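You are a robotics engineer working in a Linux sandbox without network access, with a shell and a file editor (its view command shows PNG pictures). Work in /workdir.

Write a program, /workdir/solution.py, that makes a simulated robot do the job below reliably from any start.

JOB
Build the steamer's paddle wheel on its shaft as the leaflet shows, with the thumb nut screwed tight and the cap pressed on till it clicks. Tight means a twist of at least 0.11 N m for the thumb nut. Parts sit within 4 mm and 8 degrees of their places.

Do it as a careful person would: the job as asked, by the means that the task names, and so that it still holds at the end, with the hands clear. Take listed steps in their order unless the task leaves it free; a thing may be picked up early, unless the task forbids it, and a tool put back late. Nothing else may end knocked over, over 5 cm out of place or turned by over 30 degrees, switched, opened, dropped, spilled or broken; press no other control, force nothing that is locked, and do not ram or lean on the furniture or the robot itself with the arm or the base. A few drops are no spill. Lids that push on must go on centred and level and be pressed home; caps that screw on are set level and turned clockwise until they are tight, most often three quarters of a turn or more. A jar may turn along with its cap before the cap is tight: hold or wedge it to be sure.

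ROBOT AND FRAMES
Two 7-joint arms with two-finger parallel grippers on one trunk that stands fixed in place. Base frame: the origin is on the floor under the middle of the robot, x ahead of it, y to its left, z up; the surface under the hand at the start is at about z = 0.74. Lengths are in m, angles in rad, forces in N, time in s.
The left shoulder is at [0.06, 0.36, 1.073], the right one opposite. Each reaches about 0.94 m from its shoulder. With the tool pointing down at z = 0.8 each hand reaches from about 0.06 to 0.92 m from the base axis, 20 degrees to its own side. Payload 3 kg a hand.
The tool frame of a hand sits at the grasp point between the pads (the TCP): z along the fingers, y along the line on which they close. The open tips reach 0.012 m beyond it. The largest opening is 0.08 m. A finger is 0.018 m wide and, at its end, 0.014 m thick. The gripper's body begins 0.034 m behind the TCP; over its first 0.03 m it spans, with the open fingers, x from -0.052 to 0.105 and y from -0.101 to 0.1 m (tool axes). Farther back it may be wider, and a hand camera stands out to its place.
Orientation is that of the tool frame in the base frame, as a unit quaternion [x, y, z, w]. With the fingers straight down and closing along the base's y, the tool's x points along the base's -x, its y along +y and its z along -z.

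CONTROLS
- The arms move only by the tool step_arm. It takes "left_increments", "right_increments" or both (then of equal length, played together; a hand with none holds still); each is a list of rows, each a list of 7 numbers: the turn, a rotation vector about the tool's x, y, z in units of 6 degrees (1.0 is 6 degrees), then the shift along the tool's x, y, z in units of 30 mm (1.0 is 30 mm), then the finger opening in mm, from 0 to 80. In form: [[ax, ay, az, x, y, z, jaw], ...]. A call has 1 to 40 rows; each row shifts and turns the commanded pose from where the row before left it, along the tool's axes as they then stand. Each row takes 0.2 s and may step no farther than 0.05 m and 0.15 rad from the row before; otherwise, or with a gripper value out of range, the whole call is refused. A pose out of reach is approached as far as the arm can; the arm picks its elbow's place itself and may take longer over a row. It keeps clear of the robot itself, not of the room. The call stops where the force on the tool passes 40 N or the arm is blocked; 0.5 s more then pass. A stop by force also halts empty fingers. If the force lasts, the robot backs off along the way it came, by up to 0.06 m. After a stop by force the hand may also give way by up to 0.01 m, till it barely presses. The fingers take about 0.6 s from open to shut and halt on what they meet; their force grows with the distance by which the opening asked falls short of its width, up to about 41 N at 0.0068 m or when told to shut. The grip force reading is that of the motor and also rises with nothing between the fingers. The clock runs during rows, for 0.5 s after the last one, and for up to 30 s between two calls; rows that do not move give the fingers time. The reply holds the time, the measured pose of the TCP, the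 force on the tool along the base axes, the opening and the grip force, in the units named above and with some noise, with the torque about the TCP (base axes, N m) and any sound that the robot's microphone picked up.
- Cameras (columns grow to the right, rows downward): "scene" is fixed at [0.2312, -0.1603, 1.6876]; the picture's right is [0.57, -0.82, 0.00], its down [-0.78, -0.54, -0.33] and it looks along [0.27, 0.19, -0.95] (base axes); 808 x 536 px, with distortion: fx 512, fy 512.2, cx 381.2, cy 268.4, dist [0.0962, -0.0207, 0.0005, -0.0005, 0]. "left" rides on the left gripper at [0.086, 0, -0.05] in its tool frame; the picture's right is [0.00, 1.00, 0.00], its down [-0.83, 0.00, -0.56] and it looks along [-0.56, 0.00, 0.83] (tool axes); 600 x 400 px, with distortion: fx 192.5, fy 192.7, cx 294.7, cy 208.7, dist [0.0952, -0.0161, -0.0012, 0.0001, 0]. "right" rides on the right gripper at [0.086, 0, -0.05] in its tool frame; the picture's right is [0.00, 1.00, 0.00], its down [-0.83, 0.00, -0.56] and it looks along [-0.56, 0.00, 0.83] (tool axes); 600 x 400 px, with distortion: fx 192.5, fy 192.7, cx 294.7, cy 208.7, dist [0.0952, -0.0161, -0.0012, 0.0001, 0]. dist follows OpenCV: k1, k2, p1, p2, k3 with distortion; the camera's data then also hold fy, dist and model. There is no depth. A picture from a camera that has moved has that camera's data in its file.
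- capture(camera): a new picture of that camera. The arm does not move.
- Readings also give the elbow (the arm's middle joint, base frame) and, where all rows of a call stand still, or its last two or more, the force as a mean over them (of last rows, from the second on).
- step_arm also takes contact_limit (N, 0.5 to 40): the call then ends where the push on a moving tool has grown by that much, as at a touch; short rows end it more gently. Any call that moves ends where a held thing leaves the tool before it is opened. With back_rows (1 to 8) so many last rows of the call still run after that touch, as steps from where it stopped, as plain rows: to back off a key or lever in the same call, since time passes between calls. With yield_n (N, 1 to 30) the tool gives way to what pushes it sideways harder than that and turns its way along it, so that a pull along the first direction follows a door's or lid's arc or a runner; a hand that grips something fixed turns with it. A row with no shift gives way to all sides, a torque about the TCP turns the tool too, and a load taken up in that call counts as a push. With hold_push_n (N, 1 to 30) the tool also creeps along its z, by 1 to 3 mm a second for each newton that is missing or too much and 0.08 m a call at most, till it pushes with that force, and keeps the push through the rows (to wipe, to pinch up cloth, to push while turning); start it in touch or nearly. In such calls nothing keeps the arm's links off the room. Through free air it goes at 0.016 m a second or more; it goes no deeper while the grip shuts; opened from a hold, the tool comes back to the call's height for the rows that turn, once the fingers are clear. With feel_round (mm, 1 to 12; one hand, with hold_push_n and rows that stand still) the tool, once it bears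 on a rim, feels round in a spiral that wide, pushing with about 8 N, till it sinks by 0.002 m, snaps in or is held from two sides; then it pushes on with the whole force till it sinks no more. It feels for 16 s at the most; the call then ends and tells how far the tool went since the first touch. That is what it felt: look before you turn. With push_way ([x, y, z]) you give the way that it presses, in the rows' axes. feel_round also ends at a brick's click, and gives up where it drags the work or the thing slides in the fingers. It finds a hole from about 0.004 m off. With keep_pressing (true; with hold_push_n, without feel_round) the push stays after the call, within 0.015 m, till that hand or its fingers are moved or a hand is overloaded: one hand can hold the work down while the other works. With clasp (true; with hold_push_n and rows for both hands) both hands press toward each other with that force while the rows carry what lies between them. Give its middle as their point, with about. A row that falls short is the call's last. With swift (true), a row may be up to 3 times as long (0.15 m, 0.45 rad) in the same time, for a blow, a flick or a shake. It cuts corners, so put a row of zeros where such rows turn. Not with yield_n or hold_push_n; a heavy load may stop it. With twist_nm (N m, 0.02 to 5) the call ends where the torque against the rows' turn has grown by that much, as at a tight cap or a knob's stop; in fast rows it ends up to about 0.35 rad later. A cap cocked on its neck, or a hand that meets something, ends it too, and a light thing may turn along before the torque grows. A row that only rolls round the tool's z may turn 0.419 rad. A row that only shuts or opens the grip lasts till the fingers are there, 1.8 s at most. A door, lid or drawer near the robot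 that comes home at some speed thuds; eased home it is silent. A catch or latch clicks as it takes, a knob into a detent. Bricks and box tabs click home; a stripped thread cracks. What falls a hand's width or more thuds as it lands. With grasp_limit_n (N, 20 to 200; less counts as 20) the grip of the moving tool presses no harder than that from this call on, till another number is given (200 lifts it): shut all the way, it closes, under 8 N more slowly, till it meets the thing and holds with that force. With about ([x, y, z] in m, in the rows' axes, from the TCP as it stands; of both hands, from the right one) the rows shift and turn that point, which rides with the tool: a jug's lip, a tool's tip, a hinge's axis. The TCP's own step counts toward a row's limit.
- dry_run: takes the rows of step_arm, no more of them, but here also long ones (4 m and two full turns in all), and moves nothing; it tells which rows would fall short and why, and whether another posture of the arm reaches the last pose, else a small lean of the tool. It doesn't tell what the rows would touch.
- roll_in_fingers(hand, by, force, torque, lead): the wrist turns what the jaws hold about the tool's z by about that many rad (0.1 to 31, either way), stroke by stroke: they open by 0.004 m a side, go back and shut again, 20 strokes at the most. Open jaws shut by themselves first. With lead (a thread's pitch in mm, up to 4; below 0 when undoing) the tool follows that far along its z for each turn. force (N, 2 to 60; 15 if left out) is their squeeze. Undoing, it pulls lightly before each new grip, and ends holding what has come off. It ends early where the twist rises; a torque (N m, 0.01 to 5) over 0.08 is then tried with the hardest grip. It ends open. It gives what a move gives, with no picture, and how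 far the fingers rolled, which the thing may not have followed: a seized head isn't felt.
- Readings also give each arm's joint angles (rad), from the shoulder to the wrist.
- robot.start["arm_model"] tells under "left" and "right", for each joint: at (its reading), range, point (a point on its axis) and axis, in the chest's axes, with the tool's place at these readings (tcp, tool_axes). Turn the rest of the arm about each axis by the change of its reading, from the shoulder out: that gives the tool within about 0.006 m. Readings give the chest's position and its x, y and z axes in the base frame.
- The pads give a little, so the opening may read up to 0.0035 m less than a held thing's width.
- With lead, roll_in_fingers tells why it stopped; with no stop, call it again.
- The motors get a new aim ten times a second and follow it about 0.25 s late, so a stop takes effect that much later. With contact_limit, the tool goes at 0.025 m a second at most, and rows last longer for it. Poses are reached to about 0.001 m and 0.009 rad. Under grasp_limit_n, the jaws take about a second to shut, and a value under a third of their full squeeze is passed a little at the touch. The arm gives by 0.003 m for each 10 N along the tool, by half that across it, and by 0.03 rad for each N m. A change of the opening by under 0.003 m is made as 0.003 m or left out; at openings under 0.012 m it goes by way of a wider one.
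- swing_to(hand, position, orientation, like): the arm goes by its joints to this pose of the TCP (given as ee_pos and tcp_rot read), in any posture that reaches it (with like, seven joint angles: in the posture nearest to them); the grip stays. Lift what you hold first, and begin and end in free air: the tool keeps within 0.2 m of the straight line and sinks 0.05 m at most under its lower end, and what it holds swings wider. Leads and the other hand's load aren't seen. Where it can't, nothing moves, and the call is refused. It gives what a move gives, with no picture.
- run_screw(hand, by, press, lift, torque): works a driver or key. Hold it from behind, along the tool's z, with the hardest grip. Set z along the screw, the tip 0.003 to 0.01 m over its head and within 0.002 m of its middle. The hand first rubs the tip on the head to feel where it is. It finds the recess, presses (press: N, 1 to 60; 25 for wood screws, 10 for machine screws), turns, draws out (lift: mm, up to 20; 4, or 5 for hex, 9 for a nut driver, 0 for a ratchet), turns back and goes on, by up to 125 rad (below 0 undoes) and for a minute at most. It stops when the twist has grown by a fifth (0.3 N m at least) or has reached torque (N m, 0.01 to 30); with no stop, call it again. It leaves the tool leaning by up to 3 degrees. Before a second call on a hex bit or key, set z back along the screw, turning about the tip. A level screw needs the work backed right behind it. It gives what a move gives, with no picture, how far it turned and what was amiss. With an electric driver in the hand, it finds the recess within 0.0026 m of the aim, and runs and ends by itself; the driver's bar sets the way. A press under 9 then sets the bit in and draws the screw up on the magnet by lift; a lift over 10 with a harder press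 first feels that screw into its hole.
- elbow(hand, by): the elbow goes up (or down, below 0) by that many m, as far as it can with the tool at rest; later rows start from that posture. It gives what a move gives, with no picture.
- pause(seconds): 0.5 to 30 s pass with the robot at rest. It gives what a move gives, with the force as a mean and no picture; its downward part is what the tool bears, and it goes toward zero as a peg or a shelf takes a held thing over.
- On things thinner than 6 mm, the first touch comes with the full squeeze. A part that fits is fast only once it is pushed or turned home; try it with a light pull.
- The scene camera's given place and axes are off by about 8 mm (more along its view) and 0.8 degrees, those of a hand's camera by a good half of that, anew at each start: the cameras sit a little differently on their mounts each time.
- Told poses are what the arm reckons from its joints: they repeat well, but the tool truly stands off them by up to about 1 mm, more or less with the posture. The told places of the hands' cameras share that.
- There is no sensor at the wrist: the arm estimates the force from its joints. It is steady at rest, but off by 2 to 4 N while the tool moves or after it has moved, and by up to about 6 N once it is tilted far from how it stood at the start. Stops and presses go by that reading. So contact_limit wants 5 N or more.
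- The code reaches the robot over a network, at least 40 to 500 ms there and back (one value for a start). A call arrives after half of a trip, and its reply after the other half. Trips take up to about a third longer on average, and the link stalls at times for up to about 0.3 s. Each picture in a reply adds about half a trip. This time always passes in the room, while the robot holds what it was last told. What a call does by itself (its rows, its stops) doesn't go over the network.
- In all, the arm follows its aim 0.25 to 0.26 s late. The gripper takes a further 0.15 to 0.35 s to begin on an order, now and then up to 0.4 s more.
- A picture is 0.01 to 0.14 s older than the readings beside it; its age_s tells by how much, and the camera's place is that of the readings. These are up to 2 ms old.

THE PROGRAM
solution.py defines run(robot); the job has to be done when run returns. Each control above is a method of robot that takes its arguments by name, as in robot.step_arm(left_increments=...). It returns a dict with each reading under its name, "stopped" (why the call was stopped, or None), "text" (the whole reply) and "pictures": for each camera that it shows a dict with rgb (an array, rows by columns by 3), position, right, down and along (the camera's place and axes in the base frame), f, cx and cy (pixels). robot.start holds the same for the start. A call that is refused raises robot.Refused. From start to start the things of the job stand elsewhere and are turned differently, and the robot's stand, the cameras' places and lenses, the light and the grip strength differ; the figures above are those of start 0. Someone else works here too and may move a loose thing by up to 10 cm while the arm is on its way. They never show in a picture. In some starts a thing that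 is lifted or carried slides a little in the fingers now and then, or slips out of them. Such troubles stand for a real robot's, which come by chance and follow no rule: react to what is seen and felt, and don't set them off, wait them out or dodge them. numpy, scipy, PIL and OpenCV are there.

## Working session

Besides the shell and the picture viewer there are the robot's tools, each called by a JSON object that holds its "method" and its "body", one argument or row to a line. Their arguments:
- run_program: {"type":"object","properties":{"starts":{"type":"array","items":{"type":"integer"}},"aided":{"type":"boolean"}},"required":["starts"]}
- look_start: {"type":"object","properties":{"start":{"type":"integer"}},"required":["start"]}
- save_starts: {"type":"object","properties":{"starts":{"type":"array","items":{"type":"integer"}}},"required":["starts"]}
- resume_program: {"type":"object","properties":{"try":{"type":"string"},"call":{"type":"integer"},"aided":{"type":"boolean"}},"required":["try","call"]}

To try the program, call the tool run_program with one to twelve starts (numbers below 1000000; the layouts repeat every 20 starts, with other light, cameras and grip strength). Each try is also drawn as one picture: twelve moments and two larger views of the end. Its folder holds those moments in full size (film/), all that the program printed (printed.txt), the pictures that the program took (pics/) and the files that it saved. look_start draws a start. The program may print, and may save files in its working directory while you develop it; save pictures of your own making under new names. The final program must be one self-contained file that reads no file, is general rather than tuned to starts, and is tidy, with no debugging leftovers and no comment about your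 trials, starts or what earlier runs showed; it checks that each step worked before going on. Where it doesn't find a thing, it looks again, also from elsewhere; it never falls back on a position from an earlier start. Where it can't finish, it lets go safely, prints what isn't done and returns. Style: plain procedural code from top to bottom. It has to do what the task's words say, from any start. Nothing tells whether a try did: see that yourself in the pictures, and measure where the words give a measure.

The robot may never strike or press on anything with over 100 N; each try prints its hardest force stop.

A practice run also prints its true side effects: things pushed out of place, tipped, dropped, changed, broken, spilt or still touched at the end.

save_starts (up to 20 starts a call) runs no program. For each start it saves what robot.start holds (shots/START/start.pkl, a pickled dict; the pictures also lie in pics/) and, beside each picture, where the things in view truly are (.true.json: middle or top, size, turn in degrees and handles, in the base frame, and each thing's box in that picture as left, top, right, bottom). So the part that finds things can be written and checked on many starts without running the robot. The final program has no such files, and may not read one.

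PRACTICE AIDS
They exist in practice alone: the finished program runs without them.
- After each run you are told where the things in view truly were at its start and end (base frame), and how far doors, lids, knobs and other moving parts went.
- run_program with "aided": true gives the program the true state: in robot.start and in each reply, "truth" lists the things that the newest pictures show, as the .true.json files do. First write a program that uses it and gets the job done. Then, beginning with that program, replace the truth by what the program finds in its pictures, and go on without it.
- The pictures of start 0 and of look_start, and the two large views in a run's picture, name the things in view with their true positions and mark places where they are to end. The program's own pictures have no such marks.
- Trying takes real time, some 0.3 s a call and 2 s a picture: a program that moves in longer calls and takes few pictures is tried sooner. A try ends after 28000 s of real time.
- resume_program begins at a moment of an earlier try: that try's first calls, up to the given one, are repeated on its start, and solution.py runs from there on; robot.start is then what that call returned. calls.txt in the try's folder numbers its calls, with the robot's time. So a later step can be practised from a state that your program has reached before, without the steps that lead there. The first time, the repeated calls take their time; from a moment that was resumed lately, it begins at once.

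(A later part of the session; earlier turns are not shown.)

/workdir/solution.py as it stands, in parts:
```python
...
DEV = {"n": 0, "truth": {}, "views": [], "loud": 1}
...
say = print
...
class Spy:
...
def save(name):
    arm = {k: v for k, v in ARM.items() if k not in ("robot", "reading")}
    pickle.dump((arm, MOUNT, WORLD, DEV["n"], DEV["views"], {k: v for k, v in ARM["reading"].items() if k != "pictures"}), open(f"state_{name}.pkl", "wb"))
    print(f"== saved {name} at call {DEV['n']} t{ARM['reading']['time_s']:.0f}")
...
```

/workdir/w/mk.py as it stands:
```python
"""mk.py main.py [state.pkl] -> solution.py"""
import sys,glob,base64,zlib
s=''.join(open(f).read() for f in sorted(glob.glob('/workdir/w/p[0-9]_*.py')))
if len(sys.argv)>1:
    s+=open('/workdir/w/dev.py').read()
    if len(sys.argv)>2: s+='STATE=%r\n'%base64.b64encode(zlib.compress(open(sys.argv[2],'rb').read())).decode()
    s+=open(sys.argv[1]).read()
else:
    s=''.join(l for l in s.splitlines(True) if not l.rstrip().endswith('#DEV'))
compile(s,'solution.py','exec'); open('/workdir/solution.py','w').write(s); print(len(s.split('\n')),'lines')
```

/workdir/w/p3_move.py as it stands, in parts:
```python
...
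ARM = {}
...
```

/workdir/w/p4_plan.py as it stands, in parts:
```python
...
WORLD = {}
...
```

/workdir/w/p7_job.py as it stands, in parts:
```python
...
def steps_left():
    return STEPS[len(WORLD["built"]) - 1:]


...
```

```bash
cd /workdir/w; cat p5_find.py p6_lost.py
```

```text
# ---------------------------------------------------------------- finding the things

# For each kind of part: heights and radius of the discs that it fills (mm), and its colour against the wood's
# as logarithms of the brightness, of red over green and of blue over green, each with its spread.
LOOKS = {"wheel": ((12,), 45, (-0.4, -0.15, 0.33), (0.45, 0.15, 0.2)),
         "rim": ((4,), 67, (-0.9, 0.9, 0.2), (0.6, 0.4, 0.25)),
         "sleeve": ((6, 22, 38), 11, (-2, 0.2, 0.2), (0.6, 0.3, 0.3)),
         "paddle": ((), 0, (-0.7, 0.42, -0.3), (0.9, 0.2, 0.25)),
         "pulley": ((11,), 22, (0.4, -0.17, 0.37), (0.35, 0.12, 0.15)),
         "nut": ((11,), 13, (-0.2, 0.17, -0.85), (0.7, 0.2, 0.33)),
         "collar": ((8,), 11, (0.4, -0.14, 0.32), (0.35, 0.12, 0.15)),
         "cap": ((8,), 8, (-1.6, 0.15, 0.2), (0.7, 0.25, 0.25))}
ANGULAR = ("wheel", "rim", "paddle", "pulley")


def level_grid(x, y):
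    return np.dstack(np.meshgrid(x, y, indexing="ij"))


def plan_view(views, grid, z):
    """The views' colours on a level grid; NaN where a view does not show it."""
    points = np.dstack([grid, np.full(grid.shape[:2], z)])
    colours = []
    for view in views:
        uv = pixels(view, points)
        shown = (uv > 2).all(2) & (uv + 3 < view["rgb"].shape[1::-1]).all(2)
        colours.append(np.where(shown[..., None], np.maximum(sample(view["smooth"], uv), 0) + 2, np.nan))
    return np.array(colours)


def wood_of(views):
    """The board's colour in each view."""
    board = WORLD["board"]["pose"]
    on_board = level_grid(span(0.14, 0.01), span(0.3, 0.01)) @ board[:2, :2].T + board[:2, 3]
    return np.nanmedian(plan_view(views, on_board, BOARD_Z), (1, 2), keepdims=True)


def tone(colours, wood):
    """Colours against the wood's, in the terms of LOOKS."""
    red, green, blue = np.moveaxis(np.log(colours / wood), -1, 0)
    return np.stack([green, red - green, blue - green], -1)


def likeness(tones, colour, spread):
    return np.exp(-0.5 * (((tones - colour) / spread) ** 2).sum(-1))


def mean_shown(layers):
    return np.nansum(layers, 0) / np.maximum(np.isfinite(layers).sum(0), 1)


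def best_place(image, grid, yaws, pattern):
    """The pose on a plan view at which a pattern, a function of its own coordinates, agrees best with it."""
    step, guesses = grid[1, 0, 0] - grid[0, 0, 0], []
    for yaw in yaws:
        own = level_grid(span(0.3, step), span(0.4, step)) @ frame(yaw=yaw)[:2, :2]
        score = cv2.filter2D(image, -1, pattern(own), borderType=cv2.BORDER_CONSTANT)
        guesses.append((score.max(), *grid.reshape(-1, 2)[score.argmax()], yaw))
    _, x, y, yaw = max(guesses)
    return frame((x, y, BOARD_Z), yaw)


def find_board(views):
    """The wooden board: the oblong that is warmer in colour than the table round it."""
    def framed_oblong(own):
        outside = (np.abs(own) - [0.15, 0.31]).max(2)
        return np.sign(-outside) * (outside < 0.04)

    grid = level_grid(np.arange(0.25, 0.95, 0.004), np.arange(-0.55, 0.6, 0.004))
    colours = plan_view(views, grid, BOARD_Z)
    warmth = np.log(colours[..., :2].mean(3) / colours[..., 2])
    wood = np.nansum(np.sign(warmth - np.nanpercentile(warmth, 25, axis=(1, 2), keepdims=True) - 0.25), 0)
    board = item("board", best_place(wood, grid, span(24, 1.5) * DEG, framed_oblong), (5, 5, 0.3, 0, 0, 2))
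    fit(views, [board], reaches=(14, 10, 6), mount=(4, 0.5))
    MOUNT.clear()
    return board


def find_leaflet(views):
    """The leaflet's foot: the long straight edge behind the board where the table's grey turns to white."""
    board = WORLD["board"]["pose"]
    grid = level_grid(np.arange(0.03, 0.4, 0.002), span(0.42, 0.002)) + board[:2, 3]
    light = mean_shown(np.maximum(tone(plan_view(views, grid, BOARD_Z - 6 * MM), wood_of(views))[..., 0], -0.6))
    light[(grid - board[:2, 3]) @ board[:2, 0] < 0.155] = np.median(light)
    return best_place(light, grid, yaw_of(board) + span(16, 0.5) * DEG,
                      lambda own: np.sign(own[..., 0]) * (np.abs(own) < [0.008, 0.21]).all(2))


def view_from(hand, target, distance, yaw, lean):
    """A view of the target from the reachable place that is nearest to the one asked for."""
    points, inward = obstacles(), unit((ARM[hand]["point"][0] - target) * (1, 1, 0))
    for short in (0, 0.06, 0.12, 0.18):
        poses = [(viewpoint(target + short * inward, distance, yaw + turn, lean), turn) for turn in span(180, 15) * DEG]
        costs = [effort(hand, pose, 80, points) + 3 * abs(turn) for pose, turn in poses]
        if np.isfinite(min(costs)):
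            break
    travel(hand, poses[np.argmin(costs)][0], jaw=80)
    return look(hand)


def tour(turn=0):
    """Views of the whole board from each empty hand, each from a side turned by so many degrees from the usual."""
    views = []
    for hand in ("right", "left"):
        if not ARM[hand]["load"]:
            take_turn(hand)
            for x, y, yaw, lean in ((0.04, 0.17, 0, -22), (0, 0.05, 70, -5), (-0.02, 0.17, 150, -15)):
                target = apply(WORLD["board"]["pose"], (x, y * SIDE[hand], 0))
                views.append(view_from(hand, target, 0.29, -(yaw + turn) * SIDE[hand] * DEG, lean * DEG))
    return views


def calibrate(views, board):
    """Finds how each camera sits on its hand, from the board with its racked paddles and from the open fingertips."""
    fit(views, [board], reaches=(20, 14, 10, 6), mount=(5, 0.5), slack=(0.4, 0.03))
    board["kind"] = "kit"
    pads = [item("pad", frame(yaw=turn) @ frame((0, 0.04, 0)), (0,) * 6, "each") for turn in (0, np.pi)]
    for reaches, marks in (((8, 6, 5, 4, 3), []), ((5, 4, 3), pads), ((2, 2, 1.5), pads)):
        board["pose"][2, 3] = BOARD_Z
        fit(views, [board] + marks, reaches=reaches, mount=(5, 0.5), slack=(0.5, 0.05))


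def standing(thing, hand):
    """Readies for a fit a thing that stands upright on the board, whose height each arm reckons a little differently."""
    thing["pose"][2, 3] = ARM[hand]["ground"]
    return loosen(thing, 2, 2, 0.4, 0, 0, 2 * (thing["kind"] in ANGULAR))


def loose_things():
    return [thing for thing in WORLD["things"] if thing["kind"] in LOOKS and not thing["hand"]]


def likely_spots(thing, views):
    """The places on the board that have the thing's colour and size and are not taken by another, best first."""
    heights, radius, colour, spread = LOOKS[thing["kind"]]
    if thing["kind"] == "wheel" and built("rim"):
        heights, radius, colour, spread = (built("rim")[-1][2, 3] / MM + 4,), *LOOKS["rim"][1:]
    step, board = 1.5 * MM, WORLD["board"]["pose"]
    grid = level_grid(span(0.3, step), span(0.42, step)) + board[:2, 3]
    away = np.linalg.norm(level_grid(*[span((radius + 7) * MM, step)] * 2), axis=2) / MM
    disc, ring = away < radius - 1, (away > radius + 1.5) & (away < radius + 7)
    plans = [tone(plan_view(views, grid, BOARD_Z + height * MM), wood_of(views)) for height in heights]
    like = np.mean([mean_shown(likeness(plan, colour, spread)) for plan in plans], 0)
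    score = cv2.filter2D(like, -1, disc / disc.sum() - ring / ring.sum())
    score[(np.abs((grid - board[:2, 3]) @ board[:2, :2]) > [0.17, 0.33]).any(2)] = 0
    for other in loose_things():
        if other is not thing:
            score[np.linalg.norm(grid - other["pose"][:2, 3], axis=2)
                  < 0.8 * (LOOKS[thing["kind"]][1] + LOOKS[other["kind"]][1]) * MM] = 0
    spots = []
    while score.max() > 0.08 and len(spots) < 3:
        spots.append((score.max(), grid.reshape(-1, 2)[score.argmax()]))
        score[np.linalg.norm(grid - spots[-1][1], axis=2) < 1.5 * radius * MM] = 0
    return spots


def settle(thing, views, blocks):
    """Finds the exact place and turn of a thing that stands near its pose. Tells whether the views bear it out."""
    kind, hand = thing["kind"], views[-1]["hand"]
    spoked = kind == "rim" or (kind == "wheel" and built("rim"))
    search(views, standing(thing, hand), span(5, 1), span(5, 1), yaw=span(21, 3) if spoked else (0,), blocks=blocks)
    fit(views, [standing(thing, hand)], blocks, reaches=(3, 2))
    if kind == "rim" or (kind in ANGULAR and not spoked):
        search(views, thing, yaw=(0, 45) if spoked else np.arange(0, 90, 7.5), blocks=blocks, within=7.5)
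    fit(views, [standing(thing, hand)], blocks, reaches=(2, 1.5))
    standing(thing, hand)
    return thing["match"] > 0.55


def locate(thing, views):
    """Puts the thing where the views show its like standing. Tells whether they show one."""
    best = 0
    for like, spot in likely_spots(thing, views):
        part = item(thing["kind"], frame((*spot, BOARD_Z), yaw_of(thing["pose"])))
        if settle(part, views, others(thing)) and like * part["match"] > best:
            best, thing["pose"] = like * part["match"], part["pose"]
    return best > 0


def locate_all(things, views=()):
    """Finds where these things stand, looking again from other sides for any that are not seen. Returns the views."""
    for _ in range(4):
        if not views:
            WORLD["tours"] += 1
            views = tour(wrap(50 * WORLD["tours"], 130))
        things = [thing for thing in things if not locate(thing, views)]
        if not things:
            return views
        views = ()
    raise Unfinished(f"the {things[0]['kind']} is nowhere to be seen")


def survey():
    """Looks the board over with both hands, and finds how their cameras sit and where the leaflet stands."""
    views = []
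    for hand in sorted(HANDS, key=lambda h: SIDE[h] * tool_of(h)[1, 3]):
        travel(hand, viewpoint((0.62, 0.03 + 0.25 * SIDE[hand], BOARD_Z), 0.4, 0, -22 * DEG))
        views.append(look(hand))
    board = WORLD["board"] = find_board(views)
    WORLD["leaflet"] = board["pose"] @ frame((0.15, 0, 0))
    views += tour()
    calibrate(views, board)
    WORLD["leaflet"] = find_leaflet(views)
    WORLD["things"] = [dict(item(kind, board["pose"] @ place), place=place) for kind, place in FITTINGS]
    return views


def sight_rack(views, paddle):
    """Places a racked paddle by the racks and all the paddles in them, as one seen edge on tells too little."""
    fittings = [thing for thing in WORLD["things"] if "place" in thing and not thing["hand"]]
    SHAPES["kit"] = joined([("board", frame())] + [(thing["kind"], thing["place"]) for thing in fittings])
    kit = item("kit", WORLD["board"]["pose"], (1.5, 1.5, 1, 0, 0, 0.3))
    fit(views, [kit], others(*fittings))
    paddle["pose"] = kit["pose"] @ paddle["place"]
    fit(views, [loosen(paddle, 0, 0.3, 0, 0, 0, 0)], others(paddle), reaches=(2, 1.5))
    return paddle["match"] > 0.55


def sight(views, thing, held=(), reach=4, turn=6):
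    """Finds a thing anew in close views, along with what the hand holds. Tells whether it is there."""
    hand, blocks = views[-1]["hand"], others(thing)
    if "place" in thing:
        return sight_rack(views, thing)
    if thing["fallen"]:
        other = other_hand(hand)
        blocks += hand_blocks({"tool": tool_of(other), "gap": gap_of(other)})
        fit(views, [loosen(thing, *[1.5] * 3, *[2 * bool(reach)] * 3)], blocks, slack=(0.3, 0.03))
        return thing["match"] > (0.45 if reach else 0.3)
    if reach:
        in_hand = [(SHAPES[part["kind"]], placed(part, views[-1])) for part in held]
        search(views[-1:], standing(thing, hand), span(reach, 1), span(reach, 1),
               yaw=span(turn * (thing["kind"] in ANGULAR), 1.5), blocks=blocks + in_hand)
    fit(views, [standing(thing, hand), *held], blocks, reaches=(4, 2.5, 1.5, 1.5) if reach else (2, 1.5))
    found = thing["match"] > (0.42 if not reach or (thing["kind"] == "wheel" and not built("rim")) else 0.58)
    if found and thing["kind"] in ("rim", "wheel"):
        ARM[hand]["ground"] = np.clip(thing["pose"][2, 3], BOARD_Z - 2 * MM, BOARD_Z + 2 * MM)
    standing(thing, hand)
    return found


# ---------------------------------------------------------------- finding a part that has fallen

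RANDOM = np.random.default_rng(0)
TWO_ENDED = ("paddle", "sleeve", "pulley", "collar")
# For each round of the random search: how many poses are kept, how far they are varied (mm), and the blur (pixels).
ROUNDS = 2 * [(500, 6, 3)] + 2 * [(250, 5, 2.5)] + 2 * [(120, 4, 2)] + 2 * [(60, 3, 1.5)] + 2 * [(30, 2, 1)]
ROUNDS += [(12, 1, 0.8)]


def middle_of(kind):
    return np.array([0, 0, SHAPES[kind]["point"][:, 2].max() / 2])


def flipped(kind):
    """The pose that turns a part end for end."""
    return twist([*(2 * middle_of(kind)), np.pi, 0, 0])


def cloud(thing):
    return apply(thing["pose"], SHAPES[thing["kind"]]["point"])


def clues(view, kind, known):
    """For each pixel its likeness to the kind, its slope products and that likeness's slopes, known things left out."""
    like = likeness(tone(view["smooth"] + 2, wood_of([view])[0]), *LOOKS[kind][2:])
    for thing in known:
        local = apply(inv(camera_of(view)), cloud(thing))
        if thing["kind"] == kind and (local[:, 2] > 0.02).all():
            outline = cv2.convexHull(project(view, local).round().astype(np.int32))
            like = np.minimum(like, cv2.erode(cv2.fillConvexPoly(np.ones_like(like), outline, 0.2), np.ones((3, 3))))
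    fresh = np.ones(like.shape)
    fresh[tuple(visible_edges(view, known, apart=0)["uv"].round().astype(int).T[::-1])] = 0
    edges = np.dstack([slope_products(view), *slopes(like)]) * cv2.erode(fresh, np.ones((3, 3)))[..., None]
    return np.dstack([like, edges]).astype(np.float32)


def clues_at(view, image, local):
    """The clues at points in the camera's frame, and their worth: more from near, none beyond the picture."""
    uv = (project(view, local) + 0.5).astype(int)
    inside = np.clip(uv, 0, np.array(image.shape[1::-1]) - 1)
    return image[inside[:, 1], inside[:, 0]].T, (uv == inside).all(1) / np.linalg.norm(local, axis=1) ** 3


def agreement(views, images, blur, kind, middles, turns):
    """How well the clues bear out a part at each of many poses, given by its middle and its rotation matrix."""
    model, scores, total = SHAPES[kind], 0, 500
    count = int((60 if len(turns) > 1 else 480) / (1 - 0.9 * model["smooth"].mean()))
    some = np.searchsorted(np.cumsum(model["span"]), (np.arange(count) + 0.5) / count * model["span"].sum())
    point, along, n1, n2 = (model[key][some] for key in ("point", "along", "n1", "n2"))
    point, sense = point - middle_of(kind), np.sign((np.cross(n1, n2) * along).sum(1))
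    for view, image in zip(views, images):
        back = inv(camera_of(view))
        axes, origins = back[:3, :3] @ turns, apply(back, middles)
        eye = -np.einsum("nij,ni->nj", axes, origins)
        face1, face2 = (eye @ n.T > (point * n).sum(1) for n in (n1, n2))
        pose, edge = np.nonzero(np.where(model["smooth"][some], face1 != face2, face1 | face2))
        local = (point @ axes.transpose(0, 2, 1))[pose, edge] + origins[pose]
        run = (along @ axes.transpose(0, 2, 1))[pose, edge]
        dx, dy = unit(run[:, :2] * local[:, 2:] - local[:, :2] * run[:, 2:]).T
        inward = (face1 * sense - face2 * sense)[pose, edge]
        (like, xx, xy, yy, like_x, like_y), worth = clues_at(view, image, local)
        value = 0.15 * like + edge_score(xx, xy, yy, -dy, dx) * (0.5 + like)
        value += 3 * (1 + blur) * inward * (like_x * dy - like_y * dx)
        worth *= np.linalg.norm(np.cross(unit(local), run), axis=1) * np.where(inward, 1, 0.2)
        scores = scores + np.bincount(pose, value * worth, len(turns))
        total = total + np.bincount(pose, worth, len(turns))
    return scores / total


def hunt(kind, views, spots):
    """The likeliest pose of a part that may lie in any way with its middle at one of the spots.

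    Random poses are tried, mostly where the views show its colour. The best, with some that stand, lie and are
    upside down always among them, are varied again and again, and at last fitted.
    """
    known = [thing for thing in WORLD["things"] if not thing["hand"]] + [item("board", WORLD["board"]["pose"])]
    sharp = [clues(view, kind, known) for view in views]
    points = SHAPES[kind]["point"] - middle_of(kind)
    size, odds, total, region = np.linalg.norm(points, axis=1).max(), 0, 1e-9, cKDTree(spots)
    for view, image in zip(views, sharp):
        edgy = cv2.blur(image[..., 0], (3, 3)) * np.minimum(np.sqrt(image[..., 1] + image[..., 3]) / 8, 1)
        edgy = cv2.GaussianBlur(edgy, (0, 0), 1 + size / 0.005)
        value, worth = clues_at(view, edgy, apply(inv(camera_of(view)), spots))
        odds, total = odds + np.log(value + 0.02) * worth, total + worth
    odds = np.exp(4 * odds / total) * (total > 1) + 1e-12
    middles = spots[RANDOM.choice(len(spots), 50000, p=odds / odds.sum()), None]
    turns = Rotation.random(len(middles), RANDOM).as_matrix()[:, None]
    for count, step, blur in ROUNDS:
        images = [cv2.GaussianBlur(image, (0, 0), blur) for image in sharp]
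        middles[..., 2] = np.maximum(middles[..., 2], BOARD_Z - 3 * MM - (turns[..., 2, :] @ points[::23].T).min(2))
        scores = agreement(views, images, blur, kind, middles.reshape(-1, 3), turns.reshape(-1, 3, 3))
        scores = np.where(region.query(middles)[0] < 0.008, scores.reshape(len(turns), -1), -1)
        stance = np.round(turns[:, 0, 2, 2])
        favoured = np.zeros(len(turns))
        for own in (-1, 0, 1):
            favoured[np.argsort(9 * (stance != own) - scores.max(1))[:count // 6]] = 9
        best = np.argsort(-favoured - scores.max(1))[:count]
        best = best, scores.argmax(1)[best]
        change = RANDOM.normal(size=(count, 8000 // count, 6)) * RANDOM.random((count, 8000 // count, 1)) * step * MM
        change[:, 0] = 0
        turned = Rotation.from_rotvec(change[..., 3:].reshape(-1, 3) * 2 / size).as_matrix().reshape(count, -1, 3, 3)
        middles, turns = middles[best][:, None] + change[..., :3], turned @ turns[best][:, None]
    parts = []
    for middle, turn in zip(middles[:, 0], turns[:, 0]):
        pose = frame(middle - turn @ middle_of(kind))
        pose[:3, :3] = turn
        parts.append(item(kind, pose, (3, 3, 3, 10, 10, 10)))
    for part in parts:
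        fit([dict(view) for view in views], [part], others(), reaches=(4, 2.5, 1.5), slack=(0.4, 0.04))
        part["middle"] = apply(part["pose"], middle_of(kind))
        part["score"] = agreement(views, images, blur, kind, part["middle"][None], part["pose"][None, :3, :3])[0]
    DEV["parts"] = parts  #DEV
    return max(parts, key=lambda part: part["score"] * part["match"])


def everywhere():
    """Spots on the board, round it and all over the wheel."""
    low = lattice(np.arange(-0.16, 0.2, 0.004), span(0.38, 0.004), np.arange(-0.002, 0.05, 0.004))
    high = lattice(span(0.072, 0.004), span(0.072, 0.004), np.arange(0.05, 0.15, 0.004))
    return np.vstack([apply(WORLD["board"]["pose"], low), apply(WORLD["wheel"]["pose"], high)])


def track_down(thing, views):
    """Finds a part anew, however it lies: each guess from the views is tried in close views from three sides."""
    kind = thing["kind"]
    guesses = [np.r_[spot, BOARD_Z + 0.01] for _, spot in likely_spots(thing, views)] if kind != "paddle" else []
    for attempt in range(10):
        guess = guesses.pop(0) if guesses else hunt(kind, views, everywhere())["middle"]
        hand = HANDS[int(guess[1] < 0)]
        take_turn(hand)
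        yaws = (np.array([-110, 0, 110]) + wrap(40 * attempt, 110)) * DEG
        close = [view_from(hand, guess, 0.15 + middle_of(kind)[2], yaw, -15 * DEG) for yaw in yaws]
        part = hunt(kind, close, guess + lattice(*[span(0.028, 0.004)] * 3))
        note("hunted", kind, r1(guess, 1000), r1(part["middle"], 1000), r1(tilt_of(part["pose"]) / DEG), r1([part["score"], part["match"]], 100), near_truth(part)); keep_hunt(kind, guess, close)  #DEV
        if part["match"] > 0.7 - 0.015 * attempt and part["score"] > 0.48:
            break
        views = views + close
    else:
        raise Unfinished(f"the {kind} is nowhere to be seen")
    pose = part["pose"] @ (flipped(kind) if kind in TWO_ENDED and part["pose"][2, 2] < 0 else np.eye(4))
    if kind not in ("rim", "paddle"):
        pose = pose @ frame(yaw=np.arctan2(pose[2, 1], pose[2, 0]))
        if abs(pose[2, 2]) < 0.4 and abs(part["middle"][2] - BOARD_Z - (GRIP[kind][1] / 2 + 1) * MM) < 4 * MM:
            pose = pose @ twist([*middle_of(kind), 0, -np.arcsin(pose[2, 2]), 0]) @ frame(-middle_of(kind))
    upright = item(kind, frame(pose[:3, 3], yaw_of(pose)))
    stands = (kind != "paddle" and tilt_of(pose) < 12 * DEG and abs(pose[2, 3] - BOARD_Z) < 3.5 * MM
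              and settle(upright, close, others()))
    thing.update(pose=upright["pose"] if stands else pose, fallen=not stands)


def unmoved(thing, views):
    """Whether the views still show the thing where it was."""
    trial = loosen(dict(thing), 0.7, 0.7, 0.7, 0, 0, 0.5)
    fit(views, [trial], others(thing), reaches=(2, 1.5), slack=(0.5, 0.05))
    return trial["match"] > 0.6
```

```bash
cd /workdir/w; sed -n 1,330p p7_job.py
```

```text
# ---------------------------------------------------------------- handling the parts

# For each kind of part: the height of the grip over its foot and its width there (mm), and the turn that repeats it.
GRIP = {"rim": (20, 25, 90), "sleeve": (49, 22, 0), "paddle": (62, 5, 180), "pulley": (14.5, 44, 90),
        "collar": (14, 22, 0), "nut": (17, 26, 0), "cap": (15.5, 16, 0)}
SEAT = {"rim": 26, "sleeve": 44, "top rim": 92, "pulley": 110, "collar": 122, "nut": 132, "cap": 148}
# How low each part's foot is brought before it is let go, and how low it must have come by then.
DEPTH = {"rim": (105, 116), "sleeve": (76, 114), "paddle": (26.8, 28.2), "pulley": (110.5, 116),
         "collar": (122, 135), "nut": (139.5, 143), "cap": (149.5, 152)}
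SLOTS = [frame(yaw=n * np.pi / 4) @ frame((48 * MM, 0, 26 * MM)) for n in range(8)]
SHAFT_TIP = 0.157
LEAN = 18 * DEG


def top_hold(kind, yaw, lean):
    """The tool's pose, in a part's own frame, for the usual grip on its top."""
    return pointing((0, 0, (GRIP[kind][0] + 7 * abs(np.sin(lean))) * MM), yaw, lean)


def top_holds(kind):
    turns = {"paddle": (0, 180), "rim": np.arange(22.5, 360, 45)}.get(kind, np.arange(0, 360, 15))
    leans = {"paddle": [LEAN], "rim": [0]}.get(kind, [0, LEAN, -LEAN])
    return [{"pose": top_hold(kind, turn * DEG, lean), "width": GRIP[kind][1], "aside": False, "cost": lean != leans[0]}
            for turn in turns for lean in leans]


def side_holds(kind):
    """Grips for a part that lies over, with the fingertips just short of its axis; the nearer its top the better."""
    top = 2 * middle_of(kind)[2]
    point, leans = (0, 0, top - min(0.014, 0.3 * top)), np.arange(-90 if kind == "paddle" else -180, 21, 10)
    return [{"pose": pointing(point, turn * DEG, lean * DEG) @ frame((0, 0, -0.0135)), "aside": True,
             "width": 34 if kind == "paddle" and turn % 180 else GRIP[kind][1],
             "cost": 4 + (kind != "paddle") * max(0, -45 - lean) / 4}
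            for turn in range(0, 360, 90 if kind == "paddle" else 180) for lean in leans]


def both_ends(kind, holds):
    """These holds, and the same at the other end of a part whose ends are alike."""
    flip = flipped(kind)
    return holds + [dict(hold, pose=flip @ hold["pose"], flip=flip) for hold in holds if kind in TWO_ENDED]


def grasps(part):
    """The ways to take the part if the wheel were not there, easiest first: effort, hand and hold.

    A fallen part comes first if it lies on the wheel; else it comes last, when there is more room round it.
    """
    kind, points, ways = part["kind"], obstacles(part, WORLD["wheel"]), []
    holds, delay = top_holds(kind), 0
    if part["fallen"]:
        holds = both_ends(kind, holds + (side_holds(kind) if kind != "rim" else []))
        delay = -10 if riding(part) else 10
    for hold in holds:
        pose = part["pose"] @ hold["pose"]
        cost = hold["cost"] + 3 * sum(pose[:3, 0] @ old > 0.8 for old in part.get("tried", ()))
        if part["fallen"]:
            cost += delay + 20 * (1 + pose[2, 2]) + cramp(pose, hold["width"], points)
        for hand in HANDS if pose[2, 2] < -0.7 else ():
            unusual = 2 * (hand != ("left" if hold["aside"] else "right")) if kind == "paddle" else 0.3 * (hand != ARM["busy"])
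            ways.append((cost + unusual + effort(hand, pose, hold["width"] + 12, points), hand, hold))
    return sorted((way for way in ways if np.isfinite(way[0])), key=lambda way: way[0])


def crowded(pose, points, rimmed):
    """Whether the stand at this pose, with or without a rim on it, would touch any of the points."""
    away = np.linalg.norm(points[:, :2] - pose[:2, 3], axis=1)
    return (away < np.where(rimmed & (points[:, 2] > BOARD_Z + 0.023), 0.071, 0.047)).any()


def best_grasp(parts, ways, points):
    """Of these parts and their ways, the easiest with the wheel where it stands: effort, part, hand and hold."""
    pose, best = WORLD["wheel"]["pose"], (np.inf, None, None, None)
    if crowded(pose, points, True):
        return best
    wheel = thinned(cloud(WORLD["wheel"]))
    at_wheel = {hand: effort(hand, pointing(apply(pose, (0, 0, SHAFT_TIP + 0.04)), 0), 40, points) for hand in HANDS}
    for part, own in zip(parts, ways):
        local = apply(inv(pose), cloud(part))
        if built("rim") and ((np.linalg.norm(local[:, :2], axis=1) < 0.07) & (local[:, 2] < 0.022)).any():
            continue
        for hard, hand, hold in own:
            if hard + at_wheel[hand] < best[0]:
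                hard += at_wheel[hand] + cramp(part["pose"] @ hold["pose"], hold["width"] + 12, wheel)
                best = min(best, (hard, part, hand, hold), key=lambda way: way[0])
    return best


def riding(thing):
    """Whether a thing has fallen so that it lies on the wheel or leans on it."""
    return thing["fallen"] and crowded(WORLD["wheel"]["pose"], cloud(thing), bool(built("rim")))


def move_wheel(goal):
    """Lifts the stand a little by its shaft and sets it down at the goal."""
    wheel, points = WORLD["wheel"], obstacles(WORLD["wheel"])
    height, width = (0.143, 26) if built("nut") else (0.147, 7.5)
    shift, turn = (goal - wheel["pose"])[:3, 3] * (1, 1, 0), wrap(yaw_of(goal) - yaw_of(wheel["pose"]))

    def grip(yaw, share=0.0):
        return pointing(apply(wheel["pose"], (0, 0, height)) + share * shift, yaw + share * turn)

    def cost(hand, yaw):
        efforts = [effort(hand, grip(yaw, share), 40, points) for share in (0, 0.5, 1)]
        if np.isinf(max(efforts)) or abs(posture(hand, grip(yaw, 1))[6] - posture(hand, grip(yaw))[6]) > abs(turn) + 1:
            return np.inf
        return max(efforts) + (hand != ARM["busy"])

    hard, hand, yaw = min((cost(hand, yaw), hand, yaw) for hand in HANDS if not ARM[hand]["load"]
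                          for yaw in span(180, 20) * DEG)
    if np.isinf(hard):
        raise Unfinished("the stand cannot be moved")
    note("move wheel", hand, r1(shift, 1000), r1(turn / DEG))  #DEV
    take_turn(hand)
    travel(hand, raised(grip(yaw), 0.045), jaw=width + 14)
    if not sight([look(hand)], wheel):
        raise Setback("the stand is not where it was")
    before = wheel["pose"]
    if glide(hand, grip(yaw), pace=0.01, contact_limit=8):
        raise Setback("the fingers met something at the shaft")
    glide(hand, jaw=0)
    in_hand = inv(tool_of(hand)) @ before
    blocked = any(crowded(frame(share * shift) @ before, points, False) for share in np.linspace(0.1, 0.9, 9))
    for share, pace in ((0, 0.003), (0.5, 0.008), (1, 0.008)):
        if glide(hand, raised(grip(yaw, share), 0.026 if blocked else 0.007), pace=pace):
            break
    glide(hand, raised(ARM[hand]["aim"], grip(yaw)[2, 3] - ARM[hand]["aim"][2, 3]), pace=0.002)
    glide(hand, jaw=width + 14)
    wheel["pose"] = frame((tool_of(hand) @ in_hand)[:3, 3], yaw_of(tool_of(hand) @ in_hand))
    glide(hand, raised(ARM[hand]["aim"], 0.045), pace=0.02)
    found = sight([look(hand)], wheel)
    WORLD["shifted"] = WORLD["shifted"] + (wheel["pose"] - before)[:3, 3] * (1, 1, 0)
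    if not found:
        raise Setback("the stand is not where it was put")


def plan_grasp(parts):
    """The part to take next, and the hand and the hold for it; the stand is shifted first if it is in the way."""
    wheel, board = WORLD["wheel"], inv(WORLD["board"]["pose"])
    points = obstacles(wheel, *filter(riding, loose_things()))
    here, ways = wheel["pose"], [grasps(part) for part in parts]
    least, best = best_grasp(parts, ways, points)[0], here
    bounds = np.maximum(np.abs(apply(board, here[:3, 3])[:2]), (0.12, 0.27))
    for distance in np.arange(0.015, 0.16, 0.015):
        bother = 2 + 15 * distance
        for way in circle(distance, 16) if bother < least else ():
            path = [frame((*share * way, 0)) @ here for share in np.linspace(0.1, 1, 10)]
            on_board = (np.abs(apply(board, path[-1][:3, 3])[:2]) < bounds).all()
            if on_board and not any(crowded(pose, points, bool(built("rim"))) for pose in path):
                wheel["pose"] = path[-1]
                hard = best_grasp(parts, ways, points)[0] + bother
                least, best = (hard, path[-1]) if hard < least else (least, best)
    wheel["pose"] = here
    if np.isinf(least):
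        raise Unfinished(f"there is no room to take the {parts[0]['kind']}")
    if best is not here:
        move_wheel(best)
    hard, *grasp = best_grasp(parts, ways, points)
    if np.isinf(hard):
        raise Setback("the stand is still in the way")
    note("grasp", parts[0]["kind"], grasp[1], r1(hard), grasp[2]["aside"], grasp[2]["width"], sm(grasp[0]["pose"] @ grasp[2]["pose"] @ twist([0, 0, 0, 0, np.pi, 0])))  #DEV
    return grasp


def seat_pose(seat, turn=0.0):
    return WORLD["wheel"]["pose"] @ seat @ frame(yaw=turn)


def next_slot(hand, wanted):
    """Which of the wanted slots the hand reaches best; the stand is turned if it reaches none of them well."""
    points = obstacles(WORLD["wheel"])
    efforts = np.array([effort(hand, seat_pose(slot) @ top_hold("paddle", np.pi, LEAN), 17, points) for slot in SLOTS])
    easy = efforts < efforts.min() + 1
    if not easy.any():
        raise Unfinished("the rim's slots cannot be reached")
    steps = 0
    if not easy[wanted].any():
        steps = max(range(-3, 5), key=lambda k: (np.roll(easy, -k)[wanted].sum(), -abs(k)))
        move_wheel(WORLD["wheel"]["pose"] @ frame(yaw=steps * np.pi / 4))
    return SLOTS[min(wanted, key=lambda n: efforts[(n + steps) % 8])]


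def holding(part):
    """Whether the fingers are still as far apart as the part is wide."""
    return -3.5 < gap_of(part["hand"]) / MM - part["hold"]["width"] < 1.5


def take(part, hand, hold):
    """Steers the open fingers round the part by pictures and shuts them. Returns its pose in the hand."""
    kind, axis = part["kind"], hold["pose"][2, :3]
    back = -np.sign(axis[2]) * axis if abs(axis[2]) > 0.9 else np.array([0, 0, -1.0])

    def short(distance):
        return part["pose"] @ hold["pose"] @ frame(distance * back)

    travel(hand, short(0.05), jaw=hold["width"] + 12)
    views = [look(hand)]
    if not sight(views, part):
        raise Setback(f"the {kind} is not where it was")
    met = glide(hand, short(0.018), contact_limit=8) or glide(hand, short(0), pace=0.005, contact_limit=8)
    if not met and hold["aside"] and glide(hand, short(-0.008), pace=0.001, contact_limit=5):
        glide(hand, ARM[hand]["aim"] @ frame(0.7 * MM * back))
    if met or not sight(views + [look(hand)], part, reach=0):
        glide(hand, ARM[hand]["aim"] @ frame(0.05 * back), pace=0.015)
        raise Setback(f"the fingers did not come round the {kind}")
    glide(hand, jaw=0)
    grip = inv(tool_of(hand)) @ part["pose"] @ hold.get("flip", np.eye(4))
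    grip[1, 3] -= apply(grip, (0, 0, apply(inv(grip), (0, 0, 0.005))[2]))[1]
    return grip


def pick(part, hand, hold):
    """Lifts the part from where it is."""
    part.setdefault("tried", []).append((part["pose"] @ hold["pose"])[:3, 0])
    take_turn(hand)
    grip = take(part, hand, hold)
    part.update(pose=grip, grip=grip, hand=hand, hold=hold)
    ARM[hand]["load"] = part
    if holding(part):
        glide(hand, raised(ARM[hand]["aim"], 0.012), pace=0.006)
    if not holding(part):
        raise Setback(f"the {part['kind']} is not in the fingers")


def hand_over(part):
    """Passes a paddle that is held from its side to the other hand, which takes its free end in the usual way."""
    giver, taker, points = part["hand"], other_hand(part["hand"]), obstacles()
    given = inv(part["pose"])
    hold = max(both_ends("paddle", top_holds("paddle")),
               key=lambda hold: np.linalg.norm(apply(hold["pose"], EYE[:3, 3]) - apply(given, (0, 0, -0.07))))
    waiting = hold["pose"] @ frame((0, 0, -0.12))

    def cost(pose):
        if max((pose @ given)[2, 2], (pose @ waiting)[2, 2]) > 0.2 or (pose @ (waiting - given))[1, 3] * SIDE[taker] < 0.07:
            return np.inf
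        return effort(giver, pose @ given, 40, points) + sum(
            effort(taker, pose @ way, 40, points) for way in (hold["pose"], waiting))

    meeting = min((twist([0.5, 0, 1.05, *turn]) for turn in Rotation.random(1500, RANDOM).as_rotvec()), key=cost)
    note("meet", r1(cost(meeting)), r1((meeting @ given)[:3, 2], 10), r1((meeting @ waiting)[:3, 2], 10))  #DEV
    if np.isinf(cost(meeting)):
        raise Setback("the hands cannot meet")
    travel(giver, meeting @ given)
    if not holding(part):
        raise Setback("the paddle has left the fingers")
    offered = dict(part, pose=tool_of(giver) @ part["pose"], hand=None)
    travel(taker, offered["pose"] @ waiting)
    grip = take(offered, taker, hold)
    if not holding({"hand": taker, "hold": hold}):
        raise Setback("the other hand did not get the paddle")
    glide(giver, jaw=part["hold"]["width"] + 14)
    part.update(pose=grip, grip=grip, hand=taker, hold=hold)
    ARM[giver]["load"], ARM[taker]["load"] = None, part
    glide(giver, ARM[giver]["aim"] @ frame((0, 0, -0.08)), pace=0.02)


def plan_seat(part, seat):
    """The turn about its own axis at which the held part is best brought to its seat."""
    if part["kind"] == "paddle":
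        return np.pi * (part["pose"][0, 0] < 0)
    points = obstacles(WORLD["wheel"])
    over = frame((0, 0, max(seat[2, 3], 0.1)))
    return min(np.arange(0, 360, GRIP[part["kind"]][2] or 15) * DEG,
               key=lambda turn: effort(part["hand"], seat_pose(over, turn) @ inv(part["pose"]), 40, points))


def foot_height(part):
    """How high the held part's foot is over the stand's."""
    return (inv(WORLD["wheel"]["pose"]) @ tool_of(part["hand"]) @ part["pose"])[2, 3]


def aim_at_wheel(part, views):
    """Adds a view of the wheel and the held part, and corrects the places of both; the part may have slid down."""
    if not holding(part):
        raise Setback(f"the {part['kind']} has left the fingers")
    views.append(look(part["hand"]))
    part["pose"] = part["grip"]
    if len(views) > 1:
        search(views, part, z=np.arange(-13, 3.1, 0.5), level=True)
    slid = abs((inv(part["grip"]) @ part["pose"])[2, 3]) > 1.4 * MM
    if slid: note("slide", sm(inv(part["grip"]) @ part["pose"]))  #DEV
    if not slid:
        part["pose"] = part["grip"]
    if part["kind"] == "paddle" and (slid or part["fallen"]):
        loosen(part, 1.5, 0.2, 1, 0.3, 1.5, 1)
    else:
        loosen(part, 0.2, 0.2, 0.2 + slid, 0.3, 0.15 + slid, 1 * (part["kind"] in ANGULAR))
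    if not sight(views[-2:], WORLD["wheel"], [part], reach=4 * (len(views) == 1)):
        raise Setback("the stand is not where it was")


def let_go(hand, rise=0.04):
    part = ARM[hand]["load"]
    glide(hand, jaw=min(80, gap_of(hand) / MM + 13))
    part.update(pose=tool_of(hand) @ part["pose"], hand=None)
    ARM[hand]["load"] = None
    glide(hand, raised(ARM[hand]["aim"], rise), pace=0.02)


def set_down(hand):
    """Sets the hand's load on a clear spot of the board, as nearly upright as there is room for the hand to lean."""
    part, points = ARM[hand]["load"], obstacles()
    upright = wrap(np.arctan2(-part["pose"][0, 2], -part["pose"][2, 2]) + np.pi / 2) - np.pi / 2
    for lean in np.clip(upright, -60 * DEG, LEAN) * np.linspace(1, 0, 25):
        level = pointing((0, 0, 0), 0, lean)
        level = raised(level, BOARD_Z + hanging(hand, level))
        if room(level, 0, points) > 3 * MM:
            break
    spots = apply(WORLD["board"]["pose"], lattice(span(0.11, 0.01), span(0.27, 0.01), 0)) * (1, 1, 0)
    clear = cKDTree(points[:, :2]).query(spots[:, :2])[0]
    poses = [(frame(spots[n], yaw) @ level, clear[n]) for n in np.argsort(-clear)[:120:4] for yaw in span(165, 30) * DEG]
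    costs = [effort(hand, pose, part["hold"]["width"] + 13, points) - 150 * min(gap, 0.09) for pose, gap in poses]
    note("set down", part["kind"], r1(upright / DEG), r1(lean / DEG), r1(min(costs)))  #DEV
    if np.isfinite(min(costs)):
        take_turn(hand)
        travel(hand, raised(poses[np.argmin(costs)][0], 0.02))
    aim = ARM[hand]["aim"]
    glide(hand, raised(aim, BOARD_Z + hanging(hand, aim) - 0.004 - aim[2, 3]), pace=0.0012, contact_limit=5)
    let_go(hand)


def lower(part, seat, depth, enough):
    """Brings the held part over its seat, steering by pictures of both, and lowers its foot to that depth.

    If it bears on something, it is tried a little nearer and farther, as the camera judges that least well.
    """
    hand, turn, high = part["hand"], plan_seat(part, seat), SHAFT_TIP + 0.03
    entry = seat[2, 3] + 6 * MM if part["kind"] == "paddle" else SHAFT_TIP
```

```bash
cd /workdir/w; sed -n 331,600p p7_job.py; cat ../runs/026_start317/log.txt | cut -c1-200 | grep -i -n "refused\|SETBACK"
```

```text
    def over(height, nudge=0.0):
        pose = raised(seat_pose(seat, turn), height - seat[2, 3]) @ inv(part["pose"])
        return frame(nudge * unit(pose[:3, 0] * (1, 1, 0))) @ pose

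    take_turn(hand)
    travel(hand, over(high))
    for nudge in np.array([0, 0, 1, -1, 2, -2]) * (1.2 if part["kind"] == "paddle" else 0.7) * MM:
        views = []
        for height, pace in [(entry + 0.03, 0.035)] * (entry < SHAFT_TIP) + [(entry + 0.014, 0.01), (entry + 0.004, 0.005)]:
            aim_at_wheel(part, views)
            glide(hand, over(height, nudge), pace=pace, contact_limit=8)
        for limit in (7, 14):
            glide(hand, over(depth, nudge), pace=0.0015, contact_limit=limit)
            note("lowered", part["kind"], r1(foot_height(part), 1000), "of", r1(depth, 1000), "nudge", r1(nudge, 1000))  #DEV
            if not enough < foot_height(part) < entry - 3 * MM:
                break
        if foot_height(part) < enough and holding(part):
            return turn
        glide(hand, raised(ARM[hand]["aim"], high - foot_height(part)), pace=0.015)
    set_down(hand)
    raise Setback(f"the {part['kind']} does not go on")


def height_over_seat(part, seat, turn, hand):
    """Looks how far over its seat a part on the wheel has stayed; None if it is not seen there."""
    views, blocks = [look(hand)], others(part, WORLD["wheel"])
    part["pose"] = seat_pose(seat, turn)
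    if part["kind"] == "paddle":
        loosen(part, 0.3, 0.3, 0.3, 2, 0.5, 2)
    else:
        search(views, part, z=np.arange(-2, 34 if part["kind"] != "sleeve" else 82, 1.0), blocks=others(part))
        loosen(part, 1, 1, 2, 2, 2, 3 * (part["kind"] in ANGULAR))
    fit(views, [standing(WORLD["wheel"], hand), part], blocks)
    note("on wheel", sm(inv(seat_pose(seat, turn)) @ part["pose"]), r1(part["match"] * 100))  #DEV
    return (inv(seat_pose(seat)) @ part["pose"])[2, 3] if part["match"] > 0.5 else None


def build_in(part, seat):
    WORLD["things"] = [thing for thing in WORLD["things"] if thing is not part]
    WORLD["built"].append((part["kind"], seat))
    SHAPES["wheel"] = joined(WORLD["built"])


def leaning(slot, lean):
    """A paddle that leans sideways in its slot."""
    return item("paddle", seat_pose(slot) @ twist([0, 0, 5 * MM, lean, 0, 0]) @ frame((0, 0, -5 * MM)))


def lean_in(slot, views):
    """How far the paddle in this slot is seen to lean. If it is not seen there, it counts as lost."""
    rest = [(kind, seat) for kind, seat in WORLD["built"] if not np.allclose(seat, slot)]
    blocks, leans = [(SHAPES[kind], seat_pose(seat)) for kind, seat in rest], span(9, 1.5) * DEG
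    scores = [search(views, leaning(slot, lean), blocks=blocks).max() for lean in leans]
    note("lean", r1(leans[np.argmax(scores)] / DEG), r1(max(scores), 100))  #DEV
    if max(scores) < 0.12:
        WORLD.update(built=rest, things=WORLD["things"] + [item("paddle", frame())])
        SHAPES["wheel"] = joined(rest)
        raise Setback("a paddle is out of its slot")
    return leans[np.argmax(scores)]


def leaning_slots():
    """Looks down on the wheel from two sides for paddles that do not stand straight."""
    hand, wheel = ARM["busy"], WORLD["wheel"]
    views = [view_from(hand, apply(wheel["pose"], (0, 0, 0.09)), 0.21, yaw * DEG, -22 * DEG) for yaw in (-45, 45)]
    if not sight(views, wheel):
        raise Setback("the stand is not where it was")
    return [n for n, slot in enumerate(SLOTS) if abs(lean_in(slot, views)) > 4 * DEG]


def right_paddles():
    """Sets upright any paddle that leans in its slot, so that the top rim meets all their tabs."""
    hand, wheel = "right", WORLD["wheel"]
    for _ in range(12):
        wanted = leaning_slots()
        if not wanted:
            return
        slot = next_slot(hand, wanted)

        def grip(lean=0.0):
            upright = seat_pose(slot) @ top_hold("paddle", np.pi, LEAN)
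            return frame(apply(leaning(slot, lean)["pose"], (0, 0, 0.064)) - upright[:3, 3]) @ upright

        take_turn(hand)
        travel(hand, raised(grip(), 0.035), jaw=16)
        views = [look(hand)]
        if not sight(views, wheel):
            raise Setback("the stand is not where it was")
        astride = grip(lean_in(slot, views))
        glide(hand, raised(astride, 0.024), pace=0.008)
        if not glide(hand, astride, pace=0.004, contact_limit=6):
            glide(hand, grip(), pace=0.002)
            glide(hand, jaw=0)
            glide(hand, jaw=14)
        glide(hand, raised(ARM[hand]["aim"], 0.035), pace=0.01)
    raise Unfinished("the paddles do not stay upright")


def screw_down(nut):
    """Runs the nut down its thread and turns it on till it takes the stand round with it."""
    hand, wheel, points = nut["hand"], WORLD["wheel"], obstacles(WORLD["wheel"])
    grip = apply(wheel["pose"], (0, 0, (SEAT["nut"] + GRIP["nut"][0]) * MM))
    yaw = yaw_of(ARM[hand]["aim"]) + np.pi
    yaw += min(span(90, 15) * DEG, key=lambda turn: abs(turn) + max(
        effort(hand, pointing(grip, yaw + turn + more * DEG), 40, points) for more in (-40, 0, 40)))
    glide(hand, jaw=40)
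    glide(hand, pointing(grip + (0, 0, foot_height(nut) - SEAT["nut"] * MM), yaw))
    for _ in range(6):
        reply = call("roll_in_fingers", hand, by=25, lead=1.25, force=15, torque=0.16)
        if not reply["stopped"]:
            continue
        before = wheel["pose"]
        glide(hand, pointing(grip, yaw + 20 * DEG), jaw=40)
        glide(hand, jaw=0)
        for turn in (5, -10, -25):
            glide(hand, pointing(grip, yaw + turn * DEG))
            sight([look(hand)], wheel, reach=1, turn=16)
            note("tighten", turn, r1(yaw_of(inv(before) @ wheel["pose"]) / DEG))  #DEV
            if yaw_of(inv(before) @ wheel["pose"]) < -7 * DEG:
                t = twist_now(hand); glide(hand, jaw=38); note("twist", t, twist_now(hand))  #DEV
                return
    raise Unfinished("the thumb nut does not come tight")


def press_home(cap):
    """Pushes the cap down the shaft, harder each time, till it is heard to click."""
    hand = cap["hand"]
    for limit in (12, 20, 30):
        glide(hand, raised(ARM[hand]["aim"], -0.012), pace=0.002, contact_limit=limit)
        note("cap", limit, r1(foot_height(cap), 1000))  #DEV
        if any(word in ARM["reading"]["text"] for word in ("snap", "click")):
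            return


def retrieve(part, hand, hold):
    """Picks up a fallen part: a paddle so that it can go straight on, any other to stand it on the board again."""
    pick(part, hand, hold)
    if part["kind"] != "paddle":
        regroup()
    elif hold["aside"]:
        hand_over(part)


def fit_next():
    """The leaflet's next step: takes the part, sets it in its place and sees that it sits there."""
    name = steps_left()[0]
    kind = name.split()[-1]
    free = [n for n, slot in enumerate(SLOTS) if not any(np.allclose(slot, seat) for seat in built("paddle"))]
    seats = [SLOTS[n] for n in free] if kind == "paddle" else [frame((0, 0, SEAT[name] * MM))]
    part = ARM["left"]["load"] or ARM["right"]["load"]
    if part:
        hand = part["hand"]
    else:
        parts = [thing for thing in WORLD["things"] if thing["kind"] == kind]
        for part, seat in product(parts, seats):
            offset = inv(seat_pose(seat)) @ part["pose"]
            if np.linalg.norm(offset[:3, 3]) < 2.5 * MM and tilt_of(offset) < 10 * DEG:
                return build_in(part, seat)
        if kind == "rim":
            parts = [min(parts, key=lambda part: np.linalg.norm((part["pose"] - WORLD["wheel"]["pose"])[:2, 3]))]
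        part, hand, hold = plan_grasp(parts)
        if part["fallen"]:
            return retrieve(part, hand, hold)
        if name == "top rim":
            right_paddles()
    seat = next_slot(hand, free) if kind == "paddle" else seats[0]
    if not part["hand"]:
        pick(part, hand, hold)
    turn = lower(part, seat, *np.array(DEPTH[kind]) * MM)
    if kind == "nut":
        screw_down(part)
    if kind == "cap":
        press_home(part)
    let_go(hand)
    height = height_over_seat(part, seat, turn, hand)
    if height is None or height > 2.5 * MM:
        raise Setback(f"the {name} does not sit in its place")
    build_in(part, seat)


# ---------------------------------------------------------------- the job

STEPS = ["rim", "sleeve"] + ["paddle"] * 8 + ["top rim", "pulley", "collar", "nut", "cap"]


def steps_left():
    return STEPS[len(WORLD["built"]) - 1:]


def take_stock():
    WORLD.update(things=[], leaflet=frame((0.88, 0, BOARD_Z)), built=[("stand", np.eye(4))], shifted=np.zeros(3), tours=0)
    SHAPES["wheel"] = joined(WORLD["built"])
    views = survey()
    parts = [item(kind, frame()) for kind in ("wheel", "rim", "rim", "sleeve", "pulley", "nut", "collar", "cap")]
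    WORLD.update(things=WORLD["things"] + parts, wheel=parts[0])
    locate_all(parts, views)


def free_hand(hand, keep):
    """Opens fingers that have lost their load, and sets down a load that is not to be kept."""
    part = ARM[hand]["load"]
    if part and not holding(part):
        part.update(pose=frame(), hand=None)
        ARM[hand]["load"] = None
    elif part and not keep:
        set_down(hand)
    if not ARM[hand]["load"] and ARM[hand]["jaw"] == 0:
        glide(hand, jaw=min(80, gap_of(hand) / MM + 14))


def regroup():
    """Looks where the things are now. A hand keeps its load only if that can go on the wheel as it is held."""
    for hand in HANDS:
        part = ARM[hand]["load"]
        free_hand(hand, part and not part["hold"]["aside"] and (part["kind"] == "paddle" or not part["fallen"]))
    wheel = WORLD["wheel"]
    views = locate_all([wheel])
    if not (ARM["left"]["load"] or ARM["right"]["load"]):
        lost = [thing for thing in loose_things()
                if thing is not wheel and ("tried" in thing or not unmoved(thing, views))]
        note("lost", [thing["kind"] for thing in lost])  #DEV
        for thing in lost:
            thing.pop("place", None)
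            thing["pose"] = frame()
        for thing in lost:
            track_down(thing, views)


def persist(step):
    """Does a step, and after each setback does it anew."""
    for attempt in range(7):
        try:
            if attempt:
                regroup()
            return step()
        except (Setback, ARM["robot"].Refused) as setback:
            print(f"Setback: {setback}.")
            say(f"#{DEV['n']} Setback: {setback}."); save(f"sb{DEV['n']}")  #DEV
    raise Unfinished("one setback followed another")


def put_back():
    """Returns the stand to where it stood, if it had to be shifted far."""
    if np.linalg.norm(WORLD["shifted"]) > 0.03:
        move_wheel(frame(-WORLD["shifted"]) @ WORLD["wheel"]["pose"])


def stand_back():
    """Sets down whatever is still held, and lifts both hands clear."""
    for hand in HANDS:
        try:
            free_hand(hand, keep=False)
            glide(hand, raised(ARM[hand]["aim"], max(0, FREE_Z + 0.05 - ARM[hand]["aim"][2, 3])))
        except (Setback, ARM["robot"].Refused) as trouble:
            print(f"The {hand} hand is not clear: {trouble}.")


def run(robot):
    wake(robot)
    try:
        take_stock()
        for _ in range(3 * len(STEPS)):
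            if steps_left():
                persist(fit_next)
        persist(put_back)
    except (Unfinished, Setback, robot.Refused) as trouble:
        print(f"Stopped: {trouble}.")
    stand_back()
    print(f"Not fitted: {', '.join(steps_left())}." if steps_left() else "The paddle wheel is built.")
8:  refused [ 0.8 -0.1 -0.1  2.4  0.   0.8  1.9] [ 0.3  0.5  0.   1.7  1.   1.9 -2.2] 2
```

```bash
cd /workdir/w; cat > m10.py <<'EOF'

_run, _build_in, _lower = run, build_in, lower
def build_in(part, seat):
    _build_in(part, seat); save(f"{len(WORLD['built']) - 1}")
def run(robot):
    DEV['loud']=0.4
    try:
        _run(Spy(robot))
    except Exception:
        import traceback; say(traceback.format_exc()[-700:])
    save('end'); say('left', steps_left(), f"t{ARM['reading']['time_s']:.0f}")
EOF
python3 mk.py m10.py
```

```text
1795 lines
```

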